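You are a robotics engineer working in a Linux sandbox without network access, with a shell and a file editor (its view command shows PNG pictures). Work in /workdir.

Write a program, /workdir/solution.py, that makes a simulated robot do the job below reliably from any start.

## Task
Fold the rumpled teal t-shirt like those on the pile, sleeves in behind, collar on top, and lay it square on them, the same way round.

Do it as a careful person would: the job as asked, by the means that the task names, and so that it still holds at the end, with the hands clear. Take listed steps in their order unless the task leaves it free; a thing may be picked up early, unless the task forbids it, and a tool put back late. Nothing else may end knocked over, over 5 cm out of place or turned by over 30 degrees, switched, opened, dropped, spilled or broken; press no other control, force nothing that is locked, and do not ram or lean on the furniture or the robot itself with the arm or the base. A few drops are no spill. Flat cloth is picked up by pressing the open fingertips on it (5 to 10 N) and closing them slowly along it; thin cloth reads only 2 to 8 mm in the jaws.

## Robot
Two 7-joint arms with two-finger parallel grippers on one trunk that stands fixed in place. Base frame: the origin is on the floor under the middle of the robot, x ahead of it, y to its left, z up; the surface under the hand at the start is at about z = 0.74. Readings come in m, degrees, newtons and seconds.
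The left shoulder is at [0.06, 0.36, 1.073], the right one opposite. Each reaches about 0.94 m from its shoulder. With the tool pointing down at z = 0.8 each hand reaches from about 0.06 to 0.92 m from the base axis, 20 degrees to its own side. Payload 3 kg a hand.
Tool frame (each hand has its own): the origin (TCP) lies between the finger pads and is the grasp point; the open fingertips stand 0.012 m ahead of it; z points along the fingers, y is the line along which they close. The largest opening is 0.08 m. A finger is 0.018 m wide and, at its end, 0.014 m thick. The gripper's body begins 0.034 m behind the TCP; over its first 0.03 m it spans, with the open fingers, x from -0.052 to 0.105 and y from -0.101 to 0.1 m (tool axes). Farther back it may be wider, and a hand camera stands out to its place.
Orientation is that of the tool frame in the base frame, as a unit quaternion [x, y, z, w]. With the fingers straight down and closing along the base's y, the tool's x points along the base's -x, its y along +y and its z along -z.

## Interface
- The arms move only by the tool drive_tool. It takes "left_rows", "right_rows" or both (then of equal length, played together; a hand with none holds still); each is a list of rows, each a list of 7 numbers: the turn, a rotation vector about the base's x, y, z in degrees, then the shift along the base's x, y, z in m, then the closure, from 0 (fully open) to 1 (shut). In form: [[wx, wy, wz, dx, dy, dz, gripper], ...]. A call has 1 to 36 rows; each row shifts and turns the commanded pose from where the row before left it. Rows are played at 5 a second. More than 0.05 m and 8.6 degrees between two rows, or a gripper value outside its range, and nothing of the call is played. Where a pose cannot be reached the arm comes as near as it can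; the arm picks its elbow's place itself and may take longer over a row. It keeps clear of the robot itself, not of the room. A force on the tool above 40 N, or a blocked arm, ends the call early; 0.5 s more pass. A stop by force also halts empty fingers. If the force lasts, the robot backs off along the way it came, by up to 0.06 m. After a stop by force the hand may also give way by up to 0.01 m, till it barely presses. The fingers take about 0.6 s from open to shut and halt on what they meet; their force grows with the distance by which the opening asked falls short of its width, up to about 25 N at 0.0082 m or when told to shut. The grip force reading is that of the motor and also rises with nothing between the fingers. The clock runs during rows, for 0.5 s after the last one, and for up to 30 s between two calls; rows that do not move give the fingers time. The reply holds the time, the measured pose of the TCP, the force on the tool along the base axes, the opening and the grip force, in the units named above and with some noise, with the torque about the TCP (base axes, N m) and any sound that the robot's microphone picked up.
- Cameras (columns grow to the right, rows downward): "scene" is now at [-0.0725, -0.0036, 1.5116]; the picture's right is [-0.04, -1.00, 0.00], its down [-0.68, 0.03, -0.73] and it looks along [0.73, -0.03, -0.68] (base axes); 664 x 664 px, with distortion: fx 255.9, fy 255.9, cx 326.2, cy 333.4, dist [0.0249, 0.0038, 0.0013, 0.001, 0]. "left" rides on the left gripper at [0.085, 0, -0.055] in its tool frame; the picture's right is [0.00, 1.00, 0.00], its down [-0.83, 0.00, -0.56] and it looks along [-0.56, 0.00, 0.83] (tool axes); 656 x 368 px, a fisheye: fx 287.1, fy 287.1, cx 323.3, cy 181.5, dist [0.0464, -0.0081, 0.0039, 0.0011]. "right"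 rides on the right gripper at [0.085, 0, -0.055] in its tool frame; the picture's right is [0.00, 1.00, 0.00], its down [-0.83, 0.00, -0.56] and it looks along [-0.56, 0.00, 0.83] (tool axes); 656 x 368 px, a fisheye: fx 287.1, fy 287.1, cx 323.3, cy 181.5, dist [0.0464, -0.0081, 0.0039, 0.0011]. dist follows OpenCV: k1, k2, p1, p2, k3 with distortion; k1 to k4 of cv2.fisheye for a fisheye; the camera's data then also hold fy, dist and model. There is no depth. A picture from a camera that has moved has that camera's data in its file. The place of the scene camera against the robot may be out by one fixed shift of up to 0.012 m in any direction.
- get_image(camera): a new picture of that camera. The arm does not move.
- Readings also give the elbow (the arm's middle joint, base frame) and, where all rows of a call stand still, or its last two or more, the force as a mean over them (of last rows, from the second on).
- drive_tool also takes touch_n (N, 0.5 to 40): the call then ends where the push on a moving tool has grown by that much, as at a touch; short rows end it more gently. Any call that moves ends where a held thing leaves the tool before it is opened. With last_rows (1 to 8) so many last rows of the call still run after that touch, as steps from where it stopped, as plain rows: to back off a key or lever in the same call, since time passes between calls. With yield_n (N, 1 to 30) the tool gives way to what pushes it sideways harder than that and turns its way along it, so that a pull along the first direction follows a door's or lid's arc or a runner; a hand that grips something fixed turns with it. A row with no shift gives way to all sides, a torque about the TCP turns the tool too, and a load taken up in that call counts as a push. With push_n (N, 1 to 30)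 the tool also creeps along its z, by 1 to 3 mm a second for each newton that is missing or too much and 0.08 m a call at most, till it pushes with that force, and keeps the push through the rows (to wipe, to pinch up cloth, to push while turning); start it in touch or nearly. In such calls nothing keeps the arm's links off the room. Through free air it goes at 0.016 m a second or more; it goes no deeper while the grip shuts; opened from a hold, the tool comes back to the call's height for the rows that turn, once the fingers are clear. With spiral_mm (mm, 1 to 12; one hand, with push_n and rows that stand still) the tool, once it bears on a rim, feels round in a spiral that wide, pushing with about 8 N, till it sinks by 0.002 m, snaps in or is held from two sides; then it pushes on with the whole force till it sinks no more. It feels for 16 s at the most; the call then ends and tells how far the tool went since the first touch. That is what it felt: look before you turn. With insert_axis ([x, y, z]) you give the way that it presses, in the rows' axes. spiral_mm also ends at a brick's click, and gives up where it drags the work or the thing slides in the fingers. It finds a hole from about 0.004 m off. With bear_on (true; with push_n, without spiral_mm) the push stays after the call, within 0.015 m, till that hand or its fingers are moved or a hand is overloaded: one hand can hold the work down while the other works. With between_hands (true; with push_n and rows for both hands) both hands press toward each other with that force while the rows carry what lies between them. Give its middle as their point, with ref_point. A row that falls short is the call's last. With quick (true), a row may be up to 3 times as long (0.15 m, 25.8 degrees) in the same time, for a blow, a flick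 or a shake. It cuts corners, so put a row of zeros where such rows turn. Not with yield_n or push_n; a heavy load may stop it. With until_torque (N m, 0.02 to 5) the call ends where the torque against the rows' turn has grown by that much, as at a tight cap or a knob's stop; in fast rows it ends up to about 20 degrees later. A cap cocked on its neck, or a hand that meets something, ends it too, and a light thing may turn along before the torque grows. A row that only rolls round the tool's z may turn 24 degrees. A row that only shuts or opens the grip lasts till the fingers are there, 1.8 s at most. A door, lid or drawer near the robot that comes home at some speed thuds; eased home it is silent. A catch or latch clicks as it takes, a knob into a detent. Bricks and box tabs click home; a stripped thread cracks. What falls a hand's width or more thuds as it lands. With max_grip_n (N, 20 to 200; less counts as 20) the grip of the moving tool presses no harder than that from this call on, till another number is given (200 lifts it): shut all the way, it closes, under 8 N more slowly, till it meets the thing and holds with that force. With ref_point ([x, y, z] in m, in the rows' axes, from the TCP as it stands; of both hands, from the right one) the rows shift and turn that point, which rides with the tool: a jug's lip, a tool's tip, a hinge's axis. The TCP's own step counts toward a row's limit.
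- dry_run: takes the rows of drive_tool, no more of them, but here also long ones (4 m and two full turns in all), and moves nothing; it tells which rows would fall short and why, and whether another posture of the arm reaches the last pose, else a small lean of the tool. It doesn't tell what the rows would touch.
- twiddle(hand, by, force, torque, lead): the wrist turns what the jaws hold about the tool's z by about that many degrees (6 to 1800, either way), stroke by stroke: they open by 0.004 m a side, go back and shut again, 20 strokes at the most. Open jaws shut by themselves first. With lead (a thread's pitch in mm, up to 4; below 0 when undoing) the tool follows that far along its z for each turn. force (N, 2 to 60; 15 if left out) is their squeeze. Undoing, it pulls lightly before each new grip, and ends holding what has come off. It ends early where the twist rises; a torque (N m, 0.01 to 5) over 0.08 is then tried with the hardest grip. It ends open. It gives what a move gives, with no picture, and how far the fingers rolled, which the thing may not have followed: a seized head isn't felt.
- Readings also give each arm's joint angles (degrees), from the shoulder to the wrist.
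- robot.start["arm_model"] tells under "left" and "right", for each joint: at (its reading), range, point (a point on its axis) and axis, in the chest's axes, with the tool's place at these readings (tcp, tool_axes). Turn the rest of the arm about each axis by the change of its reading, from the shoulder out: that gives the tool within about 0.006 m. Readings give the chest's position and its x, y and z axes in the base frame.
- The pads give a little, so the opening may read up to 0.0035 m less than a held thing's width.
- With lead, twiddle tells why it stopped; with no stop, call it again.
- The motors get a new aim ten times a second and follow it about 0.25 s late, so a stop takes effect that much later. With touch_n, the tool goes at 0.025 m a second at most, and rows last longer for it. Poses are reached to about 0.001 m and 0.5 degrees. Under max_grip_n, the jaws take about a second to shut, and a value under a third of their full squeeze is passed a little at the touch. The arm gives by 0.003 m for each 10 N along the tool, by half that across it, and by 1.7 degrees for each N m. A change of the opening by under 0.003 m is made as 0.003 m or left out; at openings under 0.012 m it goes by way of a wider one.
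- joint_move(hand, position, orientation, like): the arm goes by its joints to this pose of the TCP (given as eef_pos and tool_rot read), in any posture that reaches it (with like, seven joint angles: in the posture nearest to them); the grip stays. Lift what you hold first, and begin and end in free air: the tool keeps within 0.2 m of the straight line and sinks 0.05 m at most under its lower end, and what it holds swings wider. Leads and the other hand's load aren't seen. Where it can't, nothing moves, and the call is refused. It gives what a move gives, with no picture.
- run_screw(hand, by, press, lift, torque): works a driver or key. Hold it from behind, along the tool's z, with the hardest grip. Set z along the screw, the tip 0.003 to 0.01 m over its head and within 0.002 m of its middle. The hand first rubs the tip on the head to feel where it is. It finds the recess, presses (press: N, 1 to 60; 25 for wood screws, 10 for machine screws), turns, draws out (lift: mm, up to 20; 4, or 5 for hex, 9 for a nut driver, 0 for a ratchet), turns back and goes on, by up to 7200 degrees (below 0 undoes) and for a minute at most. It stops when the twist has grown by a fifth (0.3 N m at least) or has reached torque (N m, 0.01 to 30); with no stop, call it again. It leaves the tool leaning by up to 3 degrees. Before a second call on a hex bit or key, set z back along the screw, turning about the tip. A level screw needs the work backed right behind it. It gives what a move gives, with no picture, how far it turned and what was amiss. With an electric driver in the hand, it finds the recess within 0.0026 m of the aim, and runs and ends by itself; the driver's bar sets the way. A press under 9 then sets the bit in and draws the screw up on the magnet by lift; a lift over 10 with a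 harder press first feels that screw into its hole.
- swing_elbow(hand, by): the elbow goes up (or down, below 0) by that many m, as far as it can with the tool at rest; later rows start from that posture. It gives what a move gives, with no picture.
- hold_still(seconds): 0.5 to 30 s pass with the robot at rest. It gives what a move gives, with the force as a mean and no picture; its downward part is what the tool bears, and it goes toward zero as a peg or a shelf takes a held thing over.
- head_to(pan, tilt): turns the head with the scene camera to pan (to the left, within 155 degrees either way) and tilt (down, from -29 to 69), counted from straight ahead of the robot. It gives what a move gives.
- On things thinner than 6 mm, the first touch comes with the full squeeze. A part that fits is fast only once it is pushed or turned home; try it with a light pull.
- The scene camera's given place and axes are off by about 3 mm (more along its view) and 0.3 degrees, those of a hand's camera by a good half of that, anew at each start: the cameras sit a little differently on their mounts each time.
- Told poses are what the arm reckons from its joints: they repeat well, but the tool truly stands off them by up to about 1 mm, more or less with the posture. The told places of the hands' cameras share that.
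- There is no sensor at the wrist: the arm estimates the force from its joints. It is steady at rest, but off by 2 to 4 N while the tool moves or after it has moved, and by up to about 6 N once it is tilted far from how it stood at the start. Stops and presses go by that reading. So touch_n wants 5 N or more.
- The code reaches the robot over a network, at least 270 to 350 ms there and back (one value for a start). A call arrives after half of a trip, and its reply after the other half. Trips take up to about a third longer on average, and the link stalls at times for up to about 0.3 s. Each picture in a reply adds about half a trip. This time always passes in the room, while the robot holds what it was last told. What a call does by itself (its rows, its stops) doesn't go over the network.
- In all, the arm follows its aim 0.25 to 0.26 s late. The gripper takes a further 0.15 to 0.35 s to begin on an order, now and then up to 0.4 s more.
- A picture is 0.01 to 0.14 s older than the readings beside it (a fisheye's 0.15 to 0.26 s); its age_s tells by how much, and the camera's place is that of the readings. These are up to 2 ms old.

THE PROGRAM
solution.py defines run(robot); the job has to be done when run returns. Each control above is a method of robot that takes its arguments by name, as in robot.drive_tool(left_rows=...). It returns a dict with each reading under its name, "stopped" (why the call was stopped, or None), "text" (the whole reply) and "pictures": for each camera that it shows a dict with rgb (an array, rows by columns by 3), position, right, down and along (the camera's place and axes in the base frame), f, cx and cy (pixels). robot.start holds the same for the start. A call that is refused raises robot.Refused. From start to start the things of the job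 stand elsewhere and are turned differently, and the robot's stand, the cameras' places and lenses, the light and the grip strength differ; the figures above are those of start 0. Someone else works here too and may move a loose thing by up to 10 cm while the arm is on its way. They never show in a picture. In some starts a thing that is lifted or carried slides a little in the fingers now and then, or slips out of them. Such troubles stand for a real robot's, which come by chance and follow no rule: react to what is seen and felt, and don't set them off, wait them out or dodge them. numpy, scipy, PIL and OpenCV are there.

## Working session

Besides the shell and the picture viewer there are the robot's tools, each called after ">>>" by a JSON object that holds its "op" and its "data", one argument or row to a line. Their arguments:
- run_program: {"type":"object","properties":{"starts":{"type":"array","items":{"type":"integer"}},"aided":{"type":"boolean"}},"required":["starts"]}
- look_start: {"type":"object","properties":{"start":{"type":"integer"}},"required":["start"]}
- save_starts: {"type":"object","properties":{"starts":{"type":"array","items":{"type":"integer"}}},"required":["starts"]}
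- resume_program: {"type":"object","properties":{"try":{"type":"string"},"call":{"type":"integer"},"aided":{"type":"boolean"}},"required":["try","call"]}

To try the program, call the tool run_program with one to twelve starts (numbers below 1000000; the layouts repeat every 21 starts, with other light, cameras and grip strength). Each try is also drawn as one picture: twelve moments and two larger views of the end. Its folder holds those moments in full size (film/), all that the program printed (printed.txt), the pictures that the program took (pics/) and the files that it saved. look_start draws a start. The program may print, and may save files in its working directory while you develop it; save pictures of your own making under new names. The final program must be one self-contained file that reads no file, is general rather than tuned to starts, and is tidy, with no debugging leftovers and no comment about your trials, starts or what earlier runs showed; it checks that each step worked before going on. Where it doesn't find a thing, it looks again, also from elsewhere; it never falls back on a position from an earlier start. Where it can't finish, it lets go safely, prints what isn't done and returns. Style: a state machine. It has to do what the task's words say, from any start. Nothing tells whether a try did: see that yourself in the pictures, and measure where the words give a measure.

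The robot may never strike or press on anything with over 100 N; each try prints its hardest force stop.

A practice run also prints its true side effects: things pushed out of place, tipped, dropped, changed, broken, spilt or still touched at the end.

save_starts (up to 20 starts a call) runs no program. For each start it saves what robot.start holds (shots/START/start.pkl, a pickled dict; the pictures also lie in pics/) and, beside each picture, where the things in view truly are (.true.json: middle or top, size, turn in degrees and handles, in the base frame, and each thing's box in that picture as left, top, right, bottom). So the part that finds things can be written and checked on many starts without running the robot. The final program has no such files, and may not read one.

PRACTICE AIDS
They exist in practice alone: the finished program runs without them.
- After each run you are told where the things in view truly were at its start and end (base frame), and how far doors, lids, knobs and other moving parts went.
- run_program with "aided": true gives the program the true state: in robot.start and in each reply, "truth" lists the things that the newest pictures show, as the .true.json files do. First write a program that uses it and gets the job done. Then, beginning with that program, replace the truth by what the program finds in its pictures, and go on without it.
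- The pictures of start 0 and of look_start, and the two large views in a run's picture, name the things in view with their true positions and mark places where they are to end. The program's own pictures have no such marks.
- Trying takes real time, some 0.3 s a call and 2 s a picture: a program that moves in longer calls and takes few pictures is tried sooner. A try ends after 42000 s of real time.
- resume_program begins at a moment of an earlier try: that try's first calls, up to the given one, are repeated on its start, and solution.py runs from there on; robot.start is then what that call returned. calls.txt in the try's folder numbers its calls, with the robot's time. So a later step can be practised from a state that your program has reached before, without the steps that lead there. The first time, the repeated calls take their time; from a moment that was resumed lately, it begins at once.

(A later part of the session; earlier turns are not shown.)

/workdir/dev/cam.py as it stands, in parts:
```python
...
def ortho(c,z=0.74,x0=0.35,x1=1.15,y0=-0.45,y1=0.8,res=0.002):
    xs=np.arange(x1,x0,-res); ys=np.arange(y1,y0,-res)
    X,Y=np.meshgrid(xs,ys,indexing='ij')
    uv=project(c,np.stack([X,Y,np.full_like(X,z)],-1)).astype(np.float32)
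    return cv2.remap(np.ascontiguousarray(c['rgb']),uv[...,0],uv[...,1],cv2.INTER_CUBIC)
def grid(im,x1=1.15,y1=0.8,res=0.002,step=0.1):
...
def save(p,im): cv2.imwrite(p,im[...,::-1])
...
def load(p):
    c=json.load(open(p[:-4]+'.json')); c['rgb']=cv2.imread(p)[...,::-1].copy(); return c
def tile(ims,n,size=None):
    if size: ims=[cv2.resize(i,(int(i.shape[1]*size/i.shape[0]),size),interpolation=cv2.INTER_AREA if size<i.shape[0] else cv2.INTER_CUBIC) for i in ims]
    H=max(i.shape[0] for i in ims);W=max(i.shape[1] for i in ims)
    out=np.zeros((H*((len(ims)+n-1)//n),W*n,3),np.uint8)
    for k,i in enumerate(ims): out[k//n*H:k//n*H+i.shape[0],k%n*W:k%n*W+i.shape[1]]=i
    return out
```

```bash
cd /workdir/dev; cat lib.py vis.py lanes.py common.py
```

```text
import time, json
import numpy as np, cv2
from scipy.spatial.transform import Rotation as Rot

DOWN = Rot.from_quat([0, 1, 0, 0])
HANDS=('left','right'); SIDE={'left':1,'right':-1}; OTHER={'left':'right','right':'left'}
SHOULDER={h:np.array([0.06,0.36*SIDE[h],1.073]) for h in HANDS}
LOG=open('log.txt','w')
def log(*a): print(*a,file=LOG,flush=True)
def unit(a): a=np.radians(a); return np.array([np.cos(a),np.sin(a)])
def angle(v): return float(np.degrees(np.arctan2(v[1],v[0])))
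def wrap(a): return (a+180)%360-180
def tool(yaw=0.0, tilt=0.0, heading=None):
    h = np.radians(yaw if heading is None else heading)
    lean = Rot.from_rotvec(np.radians(tilt) * np.array([np.sin(h), -np.cos(h), 0]))
    return lean * Rot.from_euler('z', yaw, degrees=True) * DOWN
def span(h,p,R):
    z=R.apply([0,0,1]); d=np.asarray(p)-0.207*z-SHOULDER[h]; a=d@z
    return np.hypot(a,np.linalg.norm(d-a*z)-0.088)
def heading(h,p): return angle(np.asarray(p)[:2]-SHOULDER[h][:2])
def pose(h,p,yaw,g=None,most=60):
    for t in range(0,most+1,2):
        R=tool(yaw,t,heading(h,p))
        if span(h,p,R)<0.695: break
    return (np.array(p,float),R,g)
def pinch_rot(h,p,want,near,dev=90):
    """want: yaw (mod 180); near: preferred yaw"""
    best=None; P=[p[0],p[1],0.755]
    for base in (want,want+180):
      for d in range(-dev,dev+1,5):
        yaw=near+wrap(base+d-near)
        if not -190<SIDE[h]*(yaw-heading(h,p))<100: continue
        for t in range(0,21,2):
            if span(h,P,tool(yaw,t))<0.703:
                c=abs(d)+0.4*abs(yaw-near)+0.5*t
                if best is None or c<best[0]: best=(c,yaw,t)
                break
    return None if best is None else best[1:]

class Bot:
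    def __init__(s, robot):
        s.r = robot; s.last = robot.start
        s.grip = {h: (0.0 if s.last[h+'_grip_width'] > 0.07 else 1.0 if s.last[h+'_grip_width'] < 0.02 else 1-s.last[h+'_grip_width']/0.08) for h in HANDS}
        s.t0=time.time(); s.n=0; s.calls=0
    def pos(s,h): return np.array(s.last[h+'_eef_pos'],float)
    def rot(s,h): return Rot.from_quat(s.last[h+'_tool_rot'])
    def width(s,h): return s.last[h+'_grip_width']
    def force(s,h): return np.array(s.last[h+'_ft_force'],float)
    def log(s,tag):
        L=s.last
        log('%-8s c%d t=%.1f r=%.0f'%(tag,s.calls,L['time'],time.time()-s.t0),' '.join('%s%s F%s w%.1f'%(h[0],np.round(L[h+'_eef_pos'],3).tolist(),np.round(L[h+'_ft_force']).astype(int).tolist(),1000*L[h+'_grip_width']) for h in HANDS).replace(', ',','),(L['stopped'] or '')[:110])
    def things(s):
        t=s.last.get('truth') or []
        return t['things'] if isinstance(t,dict) else t
    def drive(s,rows,**kw):
        n=len(next(iter(rows.values())))
        for i in range(0,n,36):
            s.last=s.r.drive_tool(**{h+'_rows':[list(map(float,x)) for x in rows[h][i:i+36]] for h in rows},**kw); s.calls+=1
            if s.last['stopped']: break
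        for h in rows: s.grip[h]=float(rows[h][-1][6])
        return s.last
    def path(s,ways,step=0.049,turn=8.4,tail=0,**kw):
        cur={h:(s.pos(h),s.rot(h),s.grip[h]) for h in ways}
        rows={h:[] for h in ways}
        for i in range(len(next(iter(ways.values())))):
            st=step[i] if hasattr(step,'__len__') else step
            tg={};n=1
            for h in ways:
                w=list(ways[h][i])+[None,None,None]
                p=cur[h][0] if w[0] is None else np.array(w[0],float); R=cur[h][1] if w[1] is None else w[1]; g=cur[h][2] if w[2] is None else w[2]
                tg[h]=(p,R,g)
                n=max(n,np.linalg.norm(p-cur[h][0])/st,np.degrees((R*cur[h][1].inv()).magnitude())/turn)
            n=int(np.ceil(n-1e-9))
            for h in ways:
                dp=(tg[h][0]-cur[h][0])/n; dr=(tg[h][1]*cur[h][1].inv()).as_rotvec(degrees=True)/n
                for k in range(n): rows[h].append([*dr,*dp,tg[h][2]])
            cur=tg
        for h in ways: rows[h]+=[[0]*6+[cur[h][2]]]*tail
        s.drive(rows,**kw)
        if 'touch_n' not in kw:
            for h in ways:
                e=np.linalg.norm(s.pos(h)-cur[h][0])
                if e>0.012: log('   MISS',h,round(e,3),np.round(cur[h][0],3),s.last['text'][:200].split('time:')[0],np.round(s.last[h+'_joint angles']))
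        return s.last
    def go(s,h,p=None,R=None,g=None,**kw): return s.path({h:[(p,R,g)]},**kw)
    def pic(s,c,tag=''):
        r=s.r.get_image(camera=c); s.calls+=1
        p=r['pictures'][c]; s.n+=1
        t=r.get('truth') or []; t=t['things'] if isinstance(t,dict) else t
        name='p%02d_%s_%s'%(s.n,tag,c)
        cv2.imwrite(name+'.png',p['rgb'][...,::-1])
        json.dump({**{k:(v.tolist() if hasattr(v,'tolist') else v) for k,v in p.items() if k!='rgb'},'truth':[o for o in t if 'shirt' in o['name']],'call':s.calls,
                   'hands':{h:s.pos(h).tolist() for h in HANDS}},open(name+'.json','w'))
        return p
def project(c, P):
    P=np.asarray(P,float); d=P-np.asarray(c['position'])
    x=d@np.asarray(c['right']); y=d@np.asarray(c['down']); z=d@np.asarray(c['along'])
    k=np.asarray(c['dist'])
    if c['model']=='fisheye':
        r=np.hypot(x,y)+1e-12; th=np.arctan2(r,z); t2=th*th
        td=th*(1+t2*(k[0]+t2*(k[1]+t2*(k[2]+t2*k[3]))))
        u=x/r*td; v=y/r*td
    else:
        z=np.maximum(z,1e-3); a=x/z;b=y/z;r2=a*a+b*b
        g=1+r2*(k[0]+r2*(k[1]+r2*k[4]))
        u=a*g+2*k[2]*a*b+k[3]*(r2+2*a*a); v=b*g+k[2]*(r2+2*b*b)+2*k[3]*a*b
    return np.stack([c['cx']+c['f']*u,c['cy']+c['fy']*v],-1)
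X1,Y1,RES=1.15,0.75,0.002
def ortho(c,z=0.745):
    X,Y=np.meshgrid(X1-RES*np.arange(375),Y1-RES*np.arange(560),indexing='ij')
    uv=project(c,np.stack([X,Y,np.full_like(X,z)],-1)).astype(np.float32)
    return cv2.remap(np.ascontiguousarray(c['rgb']),uv[...,0],uv[...,1],cv2.INTER_LINEAR)
def teal(rgb):
    f=cv2.GaussianBlur(rgb,(0,0),0.8).astype(np.float32)
    r,g,b=f[...,0],f[...,1],f[...,2]
    m=np.minimum(g,b)
    return (m-r>0.3*m+4)&(b>0.7*g)&(g>0.7*b)
def toxy(rc): 
    rc=np.asarray(rc,float); return np.stack([X1-RES*rc[...,0],Y1-RES*rc[...,1]],-1)
def blob(mask,near):
    n,l,st,ce=cv2.connectedComponentsWithStats(mask.astype(np.uint8))
    best=min((i for i in range(1,n) if st[i,4]>1500),key=lambda i:np.linalg.norm(toxy(ce[i][::-1])-near))
    return l==best
LANES={(0.51, 0.32, 1.01, 0.55, -0.14, 1.06): 0, (0.43, 0.31, 1.07, 0.5, -0.17, 1.0): 1, (0.59, 0.24, 1.08, 0.65, -0.24, 1.08): 2, (0.54, 0.36, 1.05, 0.51, -0.13, 1.03): 3, (0.45, 0.25, 1.03, 0.6, -0.12, 1.05): 4, (0.57, 0.37, 1.04, 0.55, -0.13, 1.02): 5, (0.5, 0.35, 1.05, 0.64, -0.11, 1.07): 6, (0.58, 0.26, 1.07, 0.57, -0.22, 1.05): 7, (0.64, 0.25, 1.02, 0.56, -0.23, 1.02): 8, (0.6, 0.34, 1.08, 0.53, -0.26, 1.09): 9, (0.49, 0.17, 1.08, 0.65, -0.22, 1.03): 10, (0.47, 0.24, 1.02, 0.66, -0.21, 1.05): 11, (0.47, 0.25, 1.05, 0.62, -0.14, 1.04): 12, (0.57, 0.26, 1.06, 0.62, -0.2, 1.0): 13, (0.47, 0.27, 1.04, 0.62, -0.23, 1.0): 14, (0.52, 0.23, 1.07, 0.59, -0.24, 1.03): 15, (0.48, 0.25, 1.1, 0.5, -0.18, 1.09): 16, (0.56, 0.21, 1.01, 0.53, -0.27, 1.08): 17, (0.49, 0.29, 1.04, 0.64, -0.13, 1.01): 18, (0.52, 0.39, 1.09, 0.52, -0.09, 1.0): 19, (0.51, 0.25, 1.08, 0.56, -0.15, 1.07): 20, (0.48, 0.21, 1.07, 0.59, -0.2, 1.08): 21, (0.5, 0.29, 1.03, 0.66, -0.22, 1.04): 22, (0.61, 0.34, 1.0, 0.57, -0.24, 1.04): 42}
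def lane(robot):
    v=np.array(list(robot.start['left_eef_pos'])+list(robot.start['right_eef_pos']))
    return min(LANES.items(),key=lambda kv:np.linalg.norm(np.array(kv[0])-v))[1]
def find_tip(mask,origin,inset=0.02):
    P=toxy(np.argwhere(mask)); tip=P[np.argmax(np.linalg.norm(P-origin,axis=1))]
    return corner_grip(P,tip,inset)
def corner_grip(P,tip,inset=0.02):
    d=P[np.linalg.norm(P-tip,axis=1)<0.04].mean(0)-tip; d/=np.linalg.norm(d)
    return tip+inset*d,d
def shirt_mask(pic,pile,z=0.745):
    rgb=pic['rgb'].copy()
    m=teal(ortho(pic,z))
    G=toxy(np.moveaxis(np.indices(m.shape),0,-1))
    m&=~((np.abs(G[...,0]-pile[0])<0.15)&(G[...,1]>pile[1]-0.10)); m&=G[...,1]>pile[1]-0.80
    m=cv2.morphologyEx(m.astype(np.uint8),cv2.MORPH_OPEN,np.ones((3,3)))
    n,l,st,ce=cv2.connectedComponentsWithStats(m)
    return l==1+np.argmax(st[1:,4])
```

```bash
cd /workdir/dev; cat e3.py; cat fake.py; cat cam.py
```

```text
def find_tip(mask,origin,inset=0.02):
    P=toxy(np.argwhere(mask)); tip=P[np.argmax(np.linalg.norm(P-origin,axis=1))]
    return corner_grip(P,tip,inset)
def corner_grip(P,tip,inset=0.02):
    d=P[np.linalg.norm(P-tip,axis=1)<0.04].mean(0)-tip; d/=np.linalg.norm(d)
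    return tip+inset*d,d
def shirt_mask(pic,pile,z=0.745):
    rgb=pic['rgb'].copy()
    m=teal(ortho(pic,z))
    G=toxy(np.moveaxis(np.indices(m.shape),0,-1))
    m&=~((np.abs(G[...,0]-pile[0])<0.15)&(G[...,1]>pile[1]-0.10)); m&=G[...,1]>pile[1]-0.80
    m=cv2.morphologyEx(m.astype(np.uint8),cv2.MORPH_OPEN,np.ones((3,3)))
    n,l,st,ce=cv2.connectedComponentsWithStats(m)
    return l==1+np.argmax(st[1:,4])
def close_rows(g0,n,dz):
    return [[0,0,0,0,0,-dz if i==0 else -0.0002,g0+(1-g0)*min(1,(i+1)/n)] for i in range(n+1)]
def pinch(b,T,opening,n,dz,above=0.78):
    """T: hand -> (xy, inward dir, near yaw)"""
    g0=1-opening/0.08; ways={}
    for h,(p,d,near) in T.items():
        r=pinch_rot(h,p,angle(d),near); log('  pinch',h,np.round(p,3),round(angle(d)),r)
        R=tool(*r); ways[h]=[([*p,above+0.04],R,g0),([*p,above],)]
    b.path(ways); b.log('above')
    if len(T)==1:
        k=int((above-0.745)/0.005)
        b.drive({h:[[0,0,0,0,0,-0.005,g0]]*k+close_rows(g0,n,dz)},touch_n=6,last_rows=n+1)
    else:
        for h in T:
            b.drive({h:[[0,0,0,0,0,-0.005,g0]]*int((above-0.745)/0.005)},touch_n=6); b.log('touch')
        b.drive({h:close_rows(g0,n,dz) for h in T})
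    b.log('shut')
    return all(b.width(h)>0.0008 for h in T)
def run(robot):
    b=Bot(robot); k=lane(robot)
    T=[o for o in b.things() if 'neck' in o][0]
    br=[o for o in b.things() if 'brush' in o['name']][0]['centre']
    pile=np.array([br[0]+0.218,br[1]+0.862]); edge=pile[0]-0.25; yc=pile[1]-0.42
    OP,N,DZ=[(0.05,5,0.002),(0.05,3,0.002),(0.04,4,0.001),(0.06,4,0.003)][k%4]
    log('lane',k,'pile',pile,OP,N,DZ)
    b.last=robot.head_to(pan=5,tilt=40); b.calls+=1
    rest={h:pose(h,[0.52,yc+SIDE[h]*0.38,1.0],-SIDE[h]*60,0) for h in HANDS}
    lookpose=([edge+0.13,yc,1.1],tool(0,-8),0)
    b.path({'left':[lookpose],'right':[rest['right']]})
    m=shirt_mask(b.pic('left','heap'),pile,0.752); P=toxy(np.argwhere(m)); c=P.mean(0)
    a=angle(np.array(T['neck'][:2])-c)+30*k
    tip=P[np.argmax((P-c)@unit(a))]; p,d=corner_grip(P,tip)
    A='left' if p[1]>0.03 else 'right'
    if A=='right': b.path({'left':[rest['left']],'right':[pose('right',[*p,0.95],angle(p-SHOULDER['right'][:2]))]})
    for _ in range(3):
        if pinch(b,{A:(p,d,-SIDE[A]*60)},0.06,N,DZ,0.79): break
        p=p+0.01*d
    xl=edge+0.13
    for cycle in range(2):
        B=OTHER[A]; s=SIDE[A]
        up=b.pos(A)+[0,0,0.15]; upB=b.pos(B)+[0,-s*0.03,0.08]
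        ya=-s*70
        b.path({A:[(b.pos(A)+[0,0,0.02],),(up,),pose(A,[xl,yc-s*0.13,1.27],ya),pose(A,[xl,yc+s*0.16,0.9],ya),pose(A,[xl,yc+s*0.29,0.80],ya)],
                B:[(b.pos(B)+[0,0,0.005],None,0),(upB,),pose(B,[0.5,yc-s*0.42,1.0],s*70),pose(B,[0.55,yc-s*0.3,1.03],s*80),pose(B,[xl,yc-s*0.2,1.03],s*90)]},step=[0.007,.049,.049,.049,.049])
        b.log('laid')
        for _ in range(3):
            m=shirt_mask(b.pic(B,'tip'),pile); p,d=find_tip(m,b.pos(A)[:2])
            L=np.linalg.norm(b.pos(A)-[*p,0.75]); log('  length',round(L,3))
            if pinch(b,{B:(p,d,s*80)},OP,N,DZ): break
            b.go(B,*pose(B,[xl,yc-s*0.2,1.03],s*90,0))
        A=B
    yc=float(np.clip(0.02,yc-0.09,yc))
    for cycle in range(3):
        def both(x,z,L): return {h:pose(h,[x,yc+SIDE[h]*L/2,z],-SIDE[h]*(70 if x<0.7 else 45)) for h in HANDS}
        def seq(*W): return {h:[w[h] for w in W] for h in HANDS}
        L0=L-0.03
        b.path(seq({h:(b.pos(h)+[0,0,0.1],) for h in HANDS},both(edge-0.06,1.15,L0))); b.log('up')
        for h in HANDS: log('   F0',b.force(h))
        b.drive({h:[[0,0,0,0,SIDE[h]*0.005,0,1]]*16 for h in HANDS},touch_n=5); b.log('taut')
        L=np.linalg.norm(b.pos('left')-b.pos('right')); log('  L',round(L0,3),round(L,3)); L-=0.008
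        b.pic('scene','hang')
        xf=0.86
        b.path(seq(both(edge-0.1,0.85,L),both(edge,0.79,L),both(xf-0.08,0.79,L),{h:([xf,yc+SIDE[h]*L/2,0.775],tool(heading(h,[xf,yc+SIDE[h]*L/2])-SIDE[h]*15,18)) for h in HANDS})); b.log('dragged')
        held={h:b.pos(h)[:2] for h in HANDS}
        b.path({'left':[(b.pos('left')+[0,0,0.004],None,0.3),(b.pos('left')+[0,0.02,0.1],),lookpose],'right':[(b.pos('right')+[0,0,0.004],None,0.3),(b.pos('right')+[0,-0.02,0.1],),rest['right']]},step=[0.001,.049,.049]); b.log('look')
        m=shirt_mask(b.pic('left','flat'),pile); P=toxy(np.argwhere(m)); log('  area',m.sum()*RES**2)
        b.pic('scene','flat')
        if cycle==1: break
        P=P[P[:,0]>edge+0.005]
        tip=P[np.argmin(P[:,0])]
        low=P[P[:,0]<tip[0]+0.05]; wide=np.ptp(low[:,1]); log('  wide',wide)
        if wide>0.22:
            tips={h:P[np.argmax(P@[-1,SIDE[h]*0.7])] for h in HANDS}
        else:
            h='left' if tip[1]>yc else 'right'; o=OTHER[h]
            tips={h:tip,o:P[np.argmax(P@[0.4,SIDE[o]])]}
        G={h:corner_grip(P,tips[h]) for h in HANDS}
        L=np.linalg.norm(G['left'][0]-G['right'][0])
        if not pinch(b,{h:(*G[h],-SIDE[h]*50) for h in HANDS},OP,N,DZ): log('FAILED pinch'); break
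    b.log('end')
"""kinematic stand-in for the robot: catches crashes, row limits and reach"""
import pickle,sys,numpy as np,os,json
from scipy.spatial.transform import Rotation as Rot
class Fake:
    class Refused(Exception): pass
    def __init__(s,k):
        s.start=pickle.load(open(f'/workdir/shots/{k}/start.pkl','rb')); s.start['truth']=json.load(open(f'/workdir/shots/{k}/pics/000_scene.true.json'))['things']
        s.st=dict(s.start)
    def head_to(s,pan,tilt): return dict(s.st)
    def hold_still(s,seconds): s.st['time']+=seconds+.35; return dict(s.st)
    def get_image(s,camera): s.st['time']+=0.45; return {**s.st,'pictures':{camera:s.start['pictures']['left' if camera!='scene' else camera]}}
    def drive_tool(s,**kw):
        for h in ('left','right'):
            rows=kw.get(h+'_rows')
            if not rows: continue
            assert len(rows)<=36
            p=np.array(s.st[h+'_eef_pos']); R=Rot.from_quat(s.st[h+'_tool_rot']); q=3 if kw.get('quick') else 1; worst=0
            for r in rows:
                assert np.linalg.norm(r[:3])<=8.6*q and np.linalg.norm(r[3:6])<=0.05*q and 0<=r[6]<=1,r
                p=p+r[3:6]; R=Rot.from_rotvec(r[:3],degrees=True)*R; p[2]=max(p[2],0.754)
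                z=R.apply([0,0,1]); d=p-0.207*z-[0.06,0.36 if h=='left' else -0.36,1.073]; a=d@z
                sp=np.hypot(a,np.linalg.norm(d-a*z)-0.088)
                if sp>worst: worst=sp; wp=p
            if worst>0.708: print('REACH',h,round(worst,3),np.round(wp,3))
            s.st[h+'_eef_pos']=p.tolist(); s.st[h+'_tool_rot']=R.as_quat().tolist(); s.st[h+'_grip_width']=max(0.003,0.08*(1-rows[-1][6])); n=len(rows)
        s.st['time']+=0.2*n+1.0
        return dict(s.st)
if __name__=='__main__':
    os.makedirs('/tmp/fk',exist_ok=True); os.chdir('/tmp/fk')
    for k in map(int,sys.argv[1:]):
        ns={}; exec(compile(open('/workdir/solution.py').read(),'solution.py','exec'),ns); f=Fake(k); ns['run'](f); print(k,'time',f.st['time'])
import numpy as np, cv2
def project(c, P):
    P=np.asarray(P,float); d=P-np.asarray(c['position'])
    x=d@np.asarray(c['right']); y=d@np.asarray(c['down']); z=d@np.asarray(c['along'])
    k=np.asarray(c['dist'])
    if c['model']=='fisheye':
        r=np.hypot(x,y)+1e-12; th=np.arctan2(r,z); t2=th*th
        td=th*(1+t2*(k[0]+t2*(k[1]+t2*(k[2]+t2*k[3]))))
        u=x/r*td; v=y/r*td
    else:
        z=np.maximum(z,1e-3); a=x/z;b=y/z;r2=a*a+b*b
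        g=1+r2*(k[0]+r2*(k[1]+r2*k[4]))
        u=a*g+2*k[2]*a*b+k[3]*(r2+2*a*a); v=b*g+k[2]*(r2+2*b*b)+2*k[3]*a*b
    return np.stack([c['cx']+c['f']*u,c['cy']+c['fy']*v],-1)
def ortho(c,z=0.74,x0=0.35,x1=1.15,y0=-0.45,y1=0.8,res=0.002):
    xs=np.arange(x1,x0,-res); ys=np.arange(y1,y0,-res)
    X,Y=np.meshgrid(xs,ys,indexing='ij')
    uv=project(c,np.stack([X,Y,np.full_like(X,z)],-1)).astype(np.float32)
    return cv2.remap(np.ascontiguousarray(c['rgb']),uv[...,0],uv[...,1],cv2.INTER_CUBIC)
def grid(im,x1=1.15,y1=0.8,res=0.002,step=0.1):
    im=im.copy();H,W=im.shape[:2]
    for x in np.arange(-1,2,step):
        r=int(round((x1-x)/res))
        if 0<=r<H:
            im[r,::4]=(255,255,0); cv2.putText(im,'%.2f'%x,(2,r-2),0,0.35,(255,0,0),1)
    for y in np.arange(-1,2,step):
        c=int(round((y1-y)/res))
        if 0<=c<W:
            im[::4,c]=(255,255,0); cv2.putText(im,'%.2f'%y,(c+2,10),0,0.35,(255,0,0),1)
    return im
def save(p,im): cv2.imwrite(p,im[...,::-1])
import json,glob,os
def load(p):
    c=json.load(open(p[:-4]+'.json')); c['rgb']=cv2.imread(p)[...,::-1].copy(); return c
def tile(ims,n,size=None):
    if size: ims=[cv2.resize(i,(int(i.shape[1]*size/i.shape[0]),size),interpolation=cv2.INTER_AREA if size<i.shape[0] else cv2.INTER_CUBIC) for i in ims]
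    H=max(i.shape[0] for i in ims);W=max(i.shape[1] for i in ims)
    out=np.zeros((H*((len(ims)+n-1)//n),W*n,3),np.uint8)
    for k,i in enumerate(ims): out[k//n*H:k//n*H+i.shape[0],k%n*W:k%n*W+i.shape[1]]=i
    return out
```

```bash
cd /workdir; ls runs/005_start11 runs/005_start11/pics runs/005_start11/film; cat runs/005_start11/log.txt; cat runs/005_start11/calls.txt | head -80
```

```text
runs/005_start11:
calls.txt
film
film.png
log.txt
p01_heap_left.json
p01_heap_left.png
p02_tip_right.json
p02_tip_right.png
p03_tip_left.json
p03_tip_left.png
p04_hang_scene.json
p04_hang_scene.png
p05_flat_left.json
p05_flat_left.png
p06_flat_scene.json
p06_flat_scene.png
p07_hang_scene.json
p07_hang_scene.png
p08_flat_left.json
p08_flat_left.png
p09_flat_scene.json
p09_flat_scene.png
pics
printed.txt
solution.py

runs/005_start11/film:
00_0s.png
01_20s.png
02_28s.png
03_53s.png
04_66s.png
05_73s.png
06_83s.png
07_90s.png
08_100s.png
09_107s.png
10_117s.png
11_118s.png

runs/005_start11/pics:
000_left.json
000_left.png
000_right.json
000_right.png
000_scene.json
000_scene.png
003_left.json
003_left.png
010_right.json
010_right.png
016_left.json
016_left.png
023_scene.json
023_scene.png
027_left.json
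027_left.png
028_scene.json
028_scene.png
038_scene.json
038_scene.png
042_left.json
042_left.png
043_scene.json
043_scene.png
lane 11 pile [0.801 0.437] 0.06 4 0.003
  pinch left [0.758 0.112] -145 (-144.5161134699852, 0)
above    c4 t=10.4 r=63 l[0.758,0.111,0.791] F[-1,2,-1] w60.0 r[0.521,-0.362,1.0] F[-1,-2,-1] w80.1 
shut     c5 t=20.3 r=506 l[0.759,0.112,0.756] F[-1,1,8] w7.3 r[0.52,-0.362,1.0] F[0,-2,-1] w80.1 
laid     c6 t=27.9 r=767 l[0.68,0.307,0.796] F[1,2,1] w6.6 r[0.681,-0.185,1.03] F[-2,0,1] w80.1 
  length 0.335
  pinch right [ 0.699 -0.024] 98 (98.22071919152492, 0)
above    c8 t=31.4 r=875 l[0.68,0.306,0.796] F[1,1,2] w6.6 r[0.7,-0.023,0.78] F[-3,-2,0] w60.0 
shut     c9 t=45.5 r=1229 l[0.68,0.306,0.796] F[1,2,2] w6.6 r[0.7,-0.022,0.756] F[-2,-2,9] w6.1 
laid     c10 t=52.8 r=1379 l[0.68,0.218,1.03] F[1,0,-1] w80.1 r[0.68,-0.273,0.796] F[-1,1,0] w4.9 
  length 0.364
  pinch left [0.716 0.086] -102 (-102.32285683658642, 0)
above    c12 t=56.3 r=1447 l[0.717,0.085,0.78] F[0,1,2] w60.0 r[0.68,-0.272,0.796] F[0,-2,1] w4.9 
shut     c13 t=66.0 r=1635 l[0.717,0.085,0.755] F[-1,1,8] w5.8 r[0.68,-0.272,0.796] F[1,-1,1] w4.9 
up       c14 t=70.2 r=1710 l[0.49,0.184,1.146] F[-1,2,-1] w4.1 r[0.491,-0.152,1.15] F[-2,0,2] w4.9 
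   F0 [-0.9  1.9 -1. ]
   F0 [-1.6 -0.3  1.5]
taut     c15 t=72.8 r=1758 l[0.49,0.22,1.146] F[-1,-2,1] w4.1 r[0.491,-0.186,1.15] F[-3,0,1] w4.9 stopped in row 9 (left hand): the force on the tool changed by as much as was asked; the commanded pose now li
  L 0.334 0.406
dragged  c17 t=77.9 r=1875 l[0.86,0.214,0.776] F[0,-2,0] w4.1 r[0.86,-0.181,0.775] F[-3,4,1] w4.9 
look     c18 t=82.8 r=1929 l[0.681,0.019,1.098] F[-1,0,2] w80.1 r[0.52,-0.364,1.0] F[-1,-1,1] w80.1 
  area 0.06772
  wide 0.118
  pinch left [0.683 0.085] -15 (-14.724746047798334, 0)
  pinch right [ 0.883 -0.202] 98 (23.00334198682893, 20)
above    c21 t=87.4 r=1956 l[0.682,0.084,0.782] F[0,0,0] w60.0 r[0.883,-0.202,0.78] F[-1,0,3] w60.0 
touch    c22 t=89.6 r=1989 l[0.682,0.084,0.755] F[1,0,2] w60.0 r[0.883,-0.202,0.78] F[-2,-1,3] w60.0 stopped in row 7 (left hand): the force on the tool changed by as much as was asked; the commanded pose now li
touch    c23 t=91.6 r=2023 l[0.682,0.084,0.755] F[0,1,0] w60.0 r[0.884,-0.202,0.764] F[-4,1,3] w60.0 stopped in row 6 (right hand): the force on the tool changed by as much as was asked; the commanded pose now l
shut     c24 t=99.7 r=2165 l[0.683,0.084,0.755] F[1,1,5] w5.8 r[0.884,-0.202,0.762] F[-3,2,7] w5.4 
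up       c25 t=104.0 r=2270 l[0.491,0.178,1.147] F[0,-1,-2] w5.4 r[0.491,-0.144,1.145] F[0,-1,2] w4.9 
   F0 [ 0.1 -1.3 -1.6]
   F0 [ 0.2 -0.7  1.6]
taut     c26 t=106.9 r=2325 l[0.491,0.218,1.147] F[-1,-4,-1] w5.6 r[0.491,-0.184,1.145] F[-3,1,2] w4.9 stopped in row 10 (right hand): the force on the tool changed by as much as was asked; the commanded pose now 
  L 0.32 0.402
dragged  c28 t=112.0 r=2418 l[0.859,0.215,0.774] F[0,-1,0] w5.6 r[0.86,-0.18,0.775] F[-4,0,1] w5.1 
look     c29 t=116.8 r=2459 l[0.682,0.017,1.1] F[0,-1,0] w80.1 r[0.521,-0.363,1.0] F[-2,-4,-1] w79.6 
  area 0.10936
end      c31 t=116.8 r=2466 l[0.682,0.017,1.1] F[0,-1,0] w80.1 r[0.521,-0.363,1.0] F[-2,-4,-1] w79.6 
1 1.4 s head_to
2 4.5 s drive_tool
3 4.8 s get_image
4 10.4 s drive_tool
5 20.3 s drive_tool
6 27.9 s drive_tool
7 28.2 s get_image
8 31.4 s drive_tool
9 45.5 s drive_tool
10 52.8 s drive_tool
11 53.1 s get_image
12 56.3 s drive_tool
13 66.0 s drive_tool
14 70.2 s drive_tool
15 72.8 s drive_tool
16 73.1 s get_image
17 77.9 s drive_tool
18 82.8 s drive_tool
19 83.0 s get_image
20 83.6 s get_image
21 87.4 s drive_tool
22 89.6 s drive_tool
23 91.6 s drive_tool
24 99.7 s drive_tool
25 104.0 s drive_tool
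26 106.9 s drive_tool
27 107.2 s get_image
28 112.0 s drive_tool
29 116.8 s drive_tool
30 117.1 s get_image
31 117.6 s get_image
```

View /workdir/start0/pics/000_scene.png

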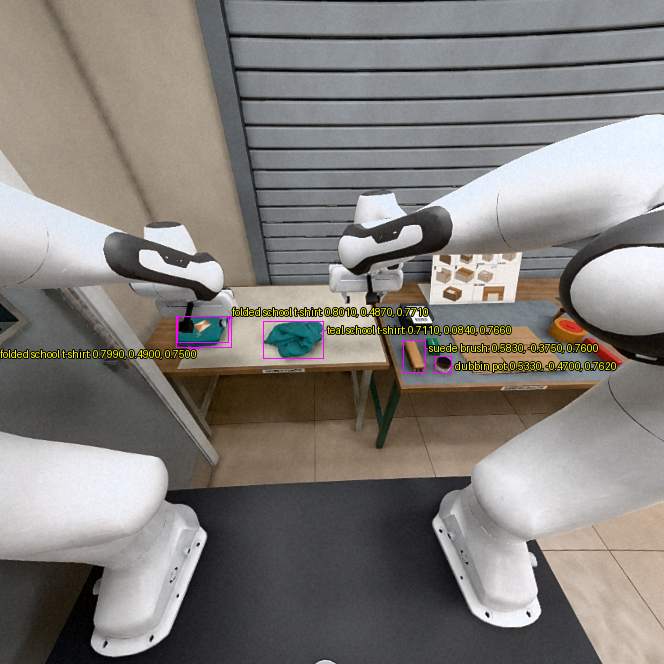

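```bash
cd /workdir/dev; cat > v1.py <<'E'
from cam import *
import sys
d='/workdir/runs/005_start11/'
ims=[]
for n in ['p01_heap_left','p05_flat_left','p08_flat_left']:
    c=load(d+n+'.png'); ims.append(grid(ortho(c,0.745,0.45,1.15,-0.4,0.6,0.0016),1.15,0.6,0.0016))
c=load(d+'p07_hang_scene.png'); ims.append(cv2.resize(c['rgb'][200:500,150:550],(583,438)))
save('o.png',tile(ims,2))
print(json.dumps(load(d+'p08_flat_left.png')['truth'],indent=0)[:3000].replace('\n',''))
E
python3 v1.py
```

```text
[{"name": "teal school t-shirt","centre": [0.77,-0.022,0.745],"corners": [[0.864,-0.208,0.744],[0.961,0.156,0.745],[0.637,0.14,0.743],[0.545,-0.069,0.73]],"top_z": 0.773,"own_corners": [[0.751,-0.239,0.742],[0.776,-0.137,0.756],[0.951,0.162,0.743],[0.539,-0.04,0.707]],"lies_open": 0.75,"neck": [0.69,0.146,0.742]}]
```

View /workdir/dev/o.png

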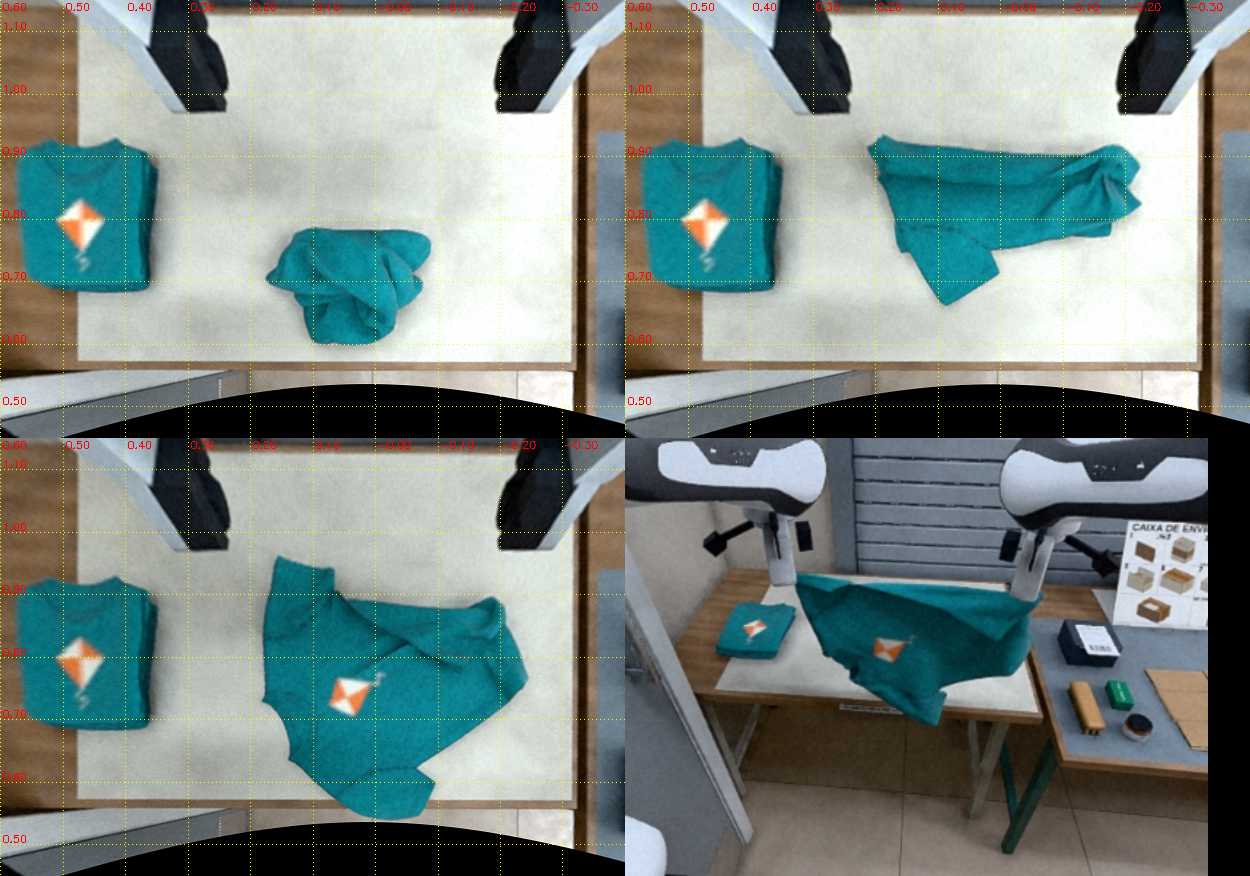

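```bash
cd /workdir/dev; cat > v1.py <<'E'
from cam import *
ims=[]
for k in [0,3,5,11]:
    c=load(glob.glob(f'/workdir/runs/005_start{k}/p01*.png')[0]); T=[t for t in c['truth'] if 'neck' in t][0]
    x,y=T['centre'][:2]; r=0.0006
    im=ortho(c,0.76,x-0.17,x+0.17,y-0.17,y+0.17,r).copy()
    im=np.clip((im/255.)**0.6*300,0,255).astype(np.uint8)
    for n,p in zip(['H','H','S','S','N'],T['own_corners']+[T['neck']]):
        q=(int((y+0.17-p[1])/r),int((x+0.17-p[0])/r)); cv2.circle(im,q,4,(255,0,0),-1); cv2.putText(im,n+' %.3f'%p[2],(q[0]+5,q[1]),0,0.5,(255,0,0),1)
    ims.append(im)
save('o.png',tile(ims,2))
E
python3 v1.py
```

```text
(no output)
```

View /workdir/dev/o.png

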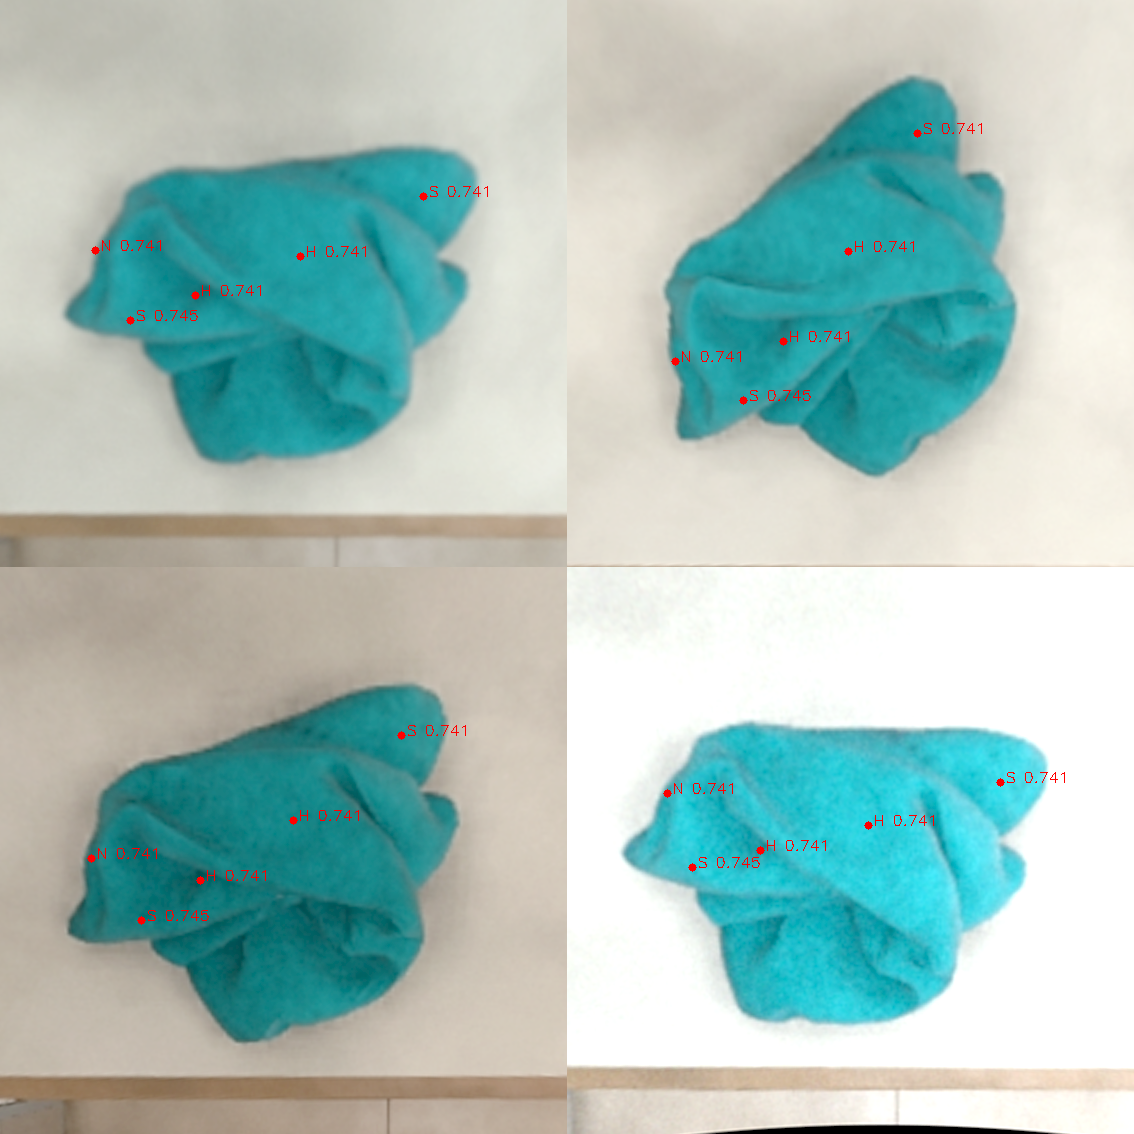

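```bash
cd /workdir; cat dev/e4.py; for k in 0 1 2; do echo == $k; head -c 2500 runs/006_start$k/log.txt; done; ls runs/006_start*/
```

```text
def closing(kind,g0):
    if kind==0: return [[0,0,0,0,0,-0.0015,1]]
    if kind==1: return [[0,0,0,0.0012*(-1)**i,0,-0.0015*(i==0),g] for i,g in enumerate(list(np.linspace(g0,1,5)[1:])+[1,1])]
    if kind==2: return [[0,0,1.0*(-1)**i,0,0,-0.0015*(i==0),g] for i,g in enumerate(list(np.linspace(g0,1,5)[1:])+[1,1])]
    if kind==3: return [[0,0,0,0,0,-0.0015,g0],[0,0,0,0,0,0,1]]
def run(robot):
    b=Bot(robot); k=lane(robot)
    br=[o for o in b.things() if 'brush' in o['name']][0]['centre']
    pile=np.array([br[0]+0.218,br[1]+0.862]); edge=pile[0]-0.25; yc=pile[1]-0.42
    if k==0:
        b.path({h:[pose(h,[0.55,SIDE[h]*0.25,1.0],0,0)] for h in HANDS})
        def timed(name,rows,**kw):
            b.go('left',g=0.3,tail=3); t=b.last['time']; b.drive({'left':rows},**kw); log(name,len(rows),'dt %.2f'%(b.last['time']-t),b.width('left'))
        for kind in range(4): timed('kind%d'%kind,closing(kind,0.3))
        for d in (0.0003,0.0006,0.001,0.002): timed('dz%g'%d,[[0,0,0,0,0,d,g] for g in (.5,.7,.9,1)])
        for d in (0.1,0.3,0.6): timed('rz%g'%d,[[0,0,d,0,0,0,g] for g in (.5,.7,.9,1)])
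        timed('still',[[0,0,0,0,0,0,0.3]]); timed('move5',[[0,0,0,0,0,0.01,0.3]]*5)
        timed('fast',[[0,0,0,0,-0.049,0,0.3]]*3+[[0,0,0,0,0.049,0,0.3]]*3)
        timed('quick',[[0,0,20,0,0,0.07,0.3]]*2+[[0,0,-20,0,0,-0.07,0.3]]*2,quick=True)
        b.path({h:[pose(h,[0.6,SIDE[h]*0.25,0.95],-SIDE[h]*30,0)] for h in HANDS})
        def dry(P):
            r=robot.dry_run(**{h+'_rows':[list(map(float,[*(P[h][1]*b.rot(h).inv()).as_rotvec(degrees=True),*(np.array(P[h][0])-b.pos(h)),0]))] for h in P})
            t=r['text']
            if 'every row' in t: return 'ok'
            import re
            return ('arm' if 'other arm' in t else 'str' if 'stretched' in t else t[:90])+'/'.join(re.findall(r'short by ([\d.]+)',t))
        for yawmode in ('head','out'):
          for near_tilt in (0,18):
            out=[]
            for th in (-90,-75,-60,-45,-30,30,45,60,75,90):
                d=0.165*np.array([np.sin(np.radians(th)),np.cos(np.radians(th))]); P={}
                for h in HANDS:
                    p=[*(np.array([0.70,0.08*np.sign(th)])+SIDE[h]*d),0.755]
                    far=p[0]>0.7; yaw=heading(h,p) if far or yawmode=='head' else -SIDE[h]*85
                    P[h]=(p,tool(yaw,18 if far else near_tilt))
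                out.append('%d:%s'%(th,dry(P)))
            log('pair',yawmode,near_tilt,*out)
        for x in (0.57,0.8):
          for yaw,t in ((90,0),(90,18),(60,18),(45,18),(20,18)):
            log('close',x,yaw,t,*['%g:%s'%(d,dry({h:([x,SIDE[h]*d/2,0.76],tool(-SIDE[h]*yaw,t)) for h in HANDS})) for d in (0.11,0.13,0.15,0.17,0.2)])
        for x in (0.62,0.72):
          for t in (0,18):
            out=[]
            for th in (-90,-60,-45,-30,30,45,60,90):
                d=0.07*np.array([np.sin(np.radians(th)),np.cos(np.radians(th))])
                out.append('%d:%s'%(th,dry({h:([*(np.array([x,0])+SIDE[h]*d),0.76],tool(-SIDE[h]*90-th,t)) for h in HANDS})))
            log('slant',x,t,*out)
        for x in (0.84,0.86,0.88):
            log('far',x,*['%g:%s'%(d,dry({h:([x,SIDE[h]*d/2,0.775],tool(-SIDE[h]*90,18)*Rot.identity() if 0 else tool(0,30)*DOWN.inv()*tool(-SIDE[h]*90,15)) for h in HANDS})) for d in (0.13,0.15,0.17)])
        return
    T=[o for o in b.things() if 'neck' in o][0]
    b.path({'left':[([edge+0.13,yc,1.1],tool(0,-8),0)],'right':[pose('right',[0.5,-0.33,1.0],40,0)]})
    m=shirt_mask(b.pic('left','heap'),pile,0.752); P=toxy(np.argwhere(m)); c=P.mean(0)
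    tip=P[np.argmax((P-c)@unit(angle(np.array(T['neck'][:2])-c)+60*(k%3)))]; p,d=corner_grip(P,tip,0.015)
    R=tool(*pinch_rot('left',p,angle(d),-30)); g0=0.5
    b.path({'left':[([*p,0.82],R,g0),([*p,0.78],)]}); b.log('above')
    rows=closing(k%4,g0)
    b.drive({'left':[[0,0,0,0,0,-0.005,g0]]*7+rows},touch_n=6,last_rows=len(rows)); b.log('shut%d'%(k%4))
    b.go('left',[*p,0.9]); b.log('lift')
== 0
kind0 1 dt 1.80 0.0
kind1 6 dt 2.10 0.0
kind2 6 dt 2.10 0.0
kind3 2 dt 2.00 0.0
dz0.0003 4 dt 2.40 0.0
dz0.0006 4 dt 2.40 0.0
dz0.001 4 dt 1.80 0.0
dz0.002 4 dt 1.60 0.0
rz0.1 4 dt 1.70 0.0
rz0.3 4 dt 1.70 0.0
rz0.6 4 dt 1.70 0.0
still 1 dt 1.10 0.0556
move5 5 dt 2.00 0.0556
fast 6 dt 2.10 0.0556
quick 4 dt 1.90 0.0556
pair head 0 -90:arm0.039 -75:ok -60:ok -45:ok -30:ok 30:ok 45:ok 60:ok 75:ok 90:ok
pair head 18 -90:ok -75:ok -60:ok -45:ok -30:ok 30:ok 45:ok 60:ok 75:ok 90:ok
pair out 0 -90:arm0.039 -75:ok -60:ok -45:ok -30:ok 30:ok 45:ok 60:ok 75:ok 90:ok
pair out 18 -90:ok -75:ok -60:ok -45:ok -30:ok 30:ok 45:ok 60:ok 75:ok 90:ok
close 0.57 90 0 0.11:ok 0.13:ok 0.15:ok 0.17:ok 0.2:ok
close 0.57 90 18 0.11:ok 0.13:ok 0.15:ok 0.17:ok 0.2:ok
close 0.57 60 18 0.11:ok 0.13:ok 0.15:ok 0.17:ok 0.2:ok
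close 0.57 45 18 0.11:ok 0.13:ok 0.15:ok 0.17:ok 0.2:ok
close 0.57 20 18 0.11:ok 0.13:ok 0.15:ok 0.17:ok 0.2:ok
close 0.8 90 0 0.11:arm0.022/0.011 0.13:arm0.012/0.012 0.15:arm0.011 0.17:ok 0.2:ok
close 0.8 90 18 0.11:ok 0.13:ok 0.15:ok 0.17:ok 0.2:ok
close 0.8 60 18 0.11:ok 0.13:ok 0.15:ok 0.17:ok 0.2:ok
close 0.8 45 18 0.11:ok 0.13:ok 0.15:ok 0.17:ok 0.2:ok
close 0.8 20 18 0.11:ok 0.13:ok 0.15:ok 0.17:ok 0.2:ok
slant 0.62 0 -90:arm0.063 -60:arm0.028 -45:arm0.007 -30:ok 30:ok 45:ok 60:ok 90:ok
slant 0.62 18 -90:ok -60:ok -45:ok -30:ok 30:ok 45:ok 60:ok 90:ok
slant 0.72 0 -90:arm0.065/0.055 -60:arm0.017 -45:arm0.012 -30:ok 30:ok 45:ok 60:arm0.017/0.012 90:str0.017
slant 0.72 18 -90:str0.074 -60:str0.03 -45:ok -30:ok 30:ok 45:ok 60:str0.029 90:str0.074
far 0.84 0.13:ok 0.15:ok 0.17:ok
far 0.86 0.13:ok 0.15:ok 0.17:ok
far 0.88 0.13:ok 0.15:ok 0.17:ok
== 1
above    c3 t=6.4 r=46 l[0.612,0.161,0.78] F[2,-1,2] w40.2 r[0.5,-0.328,1.0] F[0,0,-1] w80.0 
shut1    c4 t=10.3 r=175 l[0.612,0.161,0.756] F[2,-1,6] w4.7 r[0.5,-0.328,1.0] F[0,0,-1] w80.0 
lift     c5 t=11.9 r=227 l[0.609,0.162,0.898] F[2,-2,1] w4.7 r[0.5,-0.328,1.0] F[0,0,-1] w80.0 
== 2
above    c3 t=6.0 r=48 l[0.623,-0.036,0.779] F[3,0,4] w40.0 r[0.5,-0.329,1.0] F[-1,-1,0] w79.9 
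shut2    c4 t=10.5 r=225 l[0.623,-0.037,0.757] F[1,0,7] w4.5 r[0.5,-0.329,1.0] F[-1,-1,0] w79.9 
lift     c5 t=12.2 r=285 l[0.622,-0.036,0.898] F[1,1,4] w4.3 r[0.5,-0.329,1.0] F[-1,-1,0] w79.9 
runs/006_start0/:
calls.txt
film
film.png
log.txt
pics
printed.txt
solution.py

runs/006_start1/:
calls.txt
film
film.png
log.txt
p01_heap_left.json
p01_heap_left.png
pics
printed.txt
solution.py

runs/006_start2/:
calls.txt
film
film.png
log.txt
p01_heap_left.json
p01_heap_left.png
pics
printed.txt
solution.py

runs/006_start3/:
calls.txt
film
film.png
log.txt
p01_heap_left.json
p01_heap_left.png
pics
printed.txt
solution.py

runs/006_start4/:
calls.txt
film
film.png
log.txt
p01_heap_left.json
p01_heap_left.png
pics
printed.txt
solution.py

runs/006_start5/:
calls.txt
film
film.png
log.txt
p01_heap_left.json
p01_heap_left.png
pics
printed.txt
solution.py

runs/006_start8/:
calls.txt
film
film.png
log.txt
p01_heap_left.json
p01_heap_left.png
pics
printed.txt
solution.py
```

```bash
cd /workdir/dev; cat > v1.py <<'E'
from cam import *
ims=[]
for k in range(12):
    for p in sorted(glob.glob(f'/workdir/runs/005_start{k}/p0[5-9]_flat_left.png')):
        c=load(p); r=0.002
        im=ortho(c,0.745,0.45,1.05,-0.33,0.4,r).copy()
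        im=np.clip((im/255.)**0.7*270,0,255).astype(np.uint8)
        for T in [t for t in c['truth'] if 'neck' in t]:
          for n,q in zip(['H','H','S','S','N'],T['own_corners']+[T['neck']]):
            q=(int((0.4-q[1])/r),int((1.05-q[0])/r)); cv2.circle(im,q,3,(255,0,0),-1); cv2.putText(im,n,(q[0]+5,q[1]),0,0.5,(255,0,0),1)
        cv2.putText(im,p[-24:-14].replace('/',' '),(5,15),0,0.5,(255,0,0),1)
        ims.append(im)
print(len(ims))
save('o.png',tile(ims,5))
E
python3 v1.py
```

```text
2
```

View /workdir/dev/o.png

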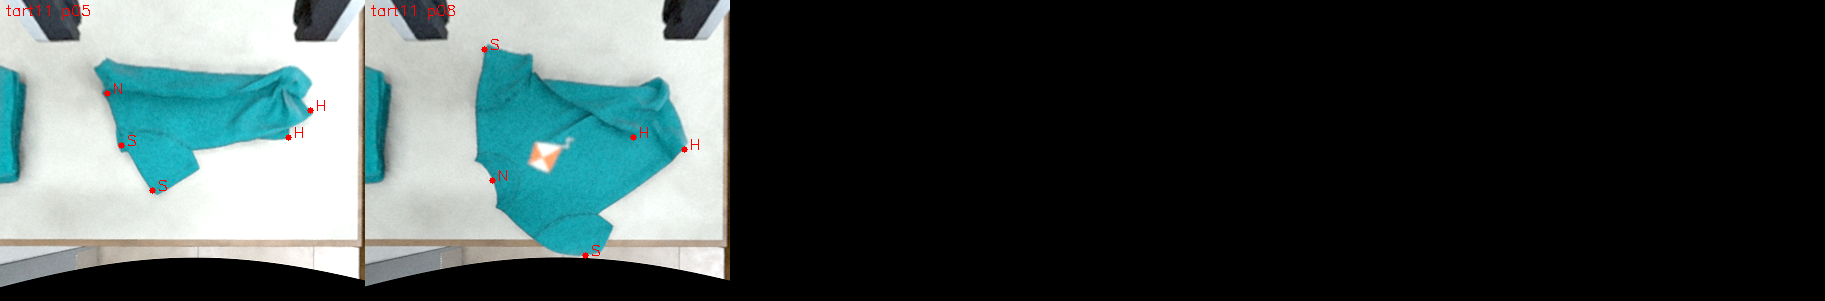

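```bash
cd /workdir/dev; cat > v1.py <<'E'
from cam import *
c=load('/workdir/runs/005_start11/p08_flat_left.png'); r=0.0005
im=ortho(c,0.744,0.5,1.0,-0.28,0.22,r).copy()
im=np.clip((im/255.)**0.7*270,0,255).astype(np.uint8)
save('o.png',grid(im,1.0,0.22,r,0.05))
E
python3 v1.py
```

```text
(no output)
```

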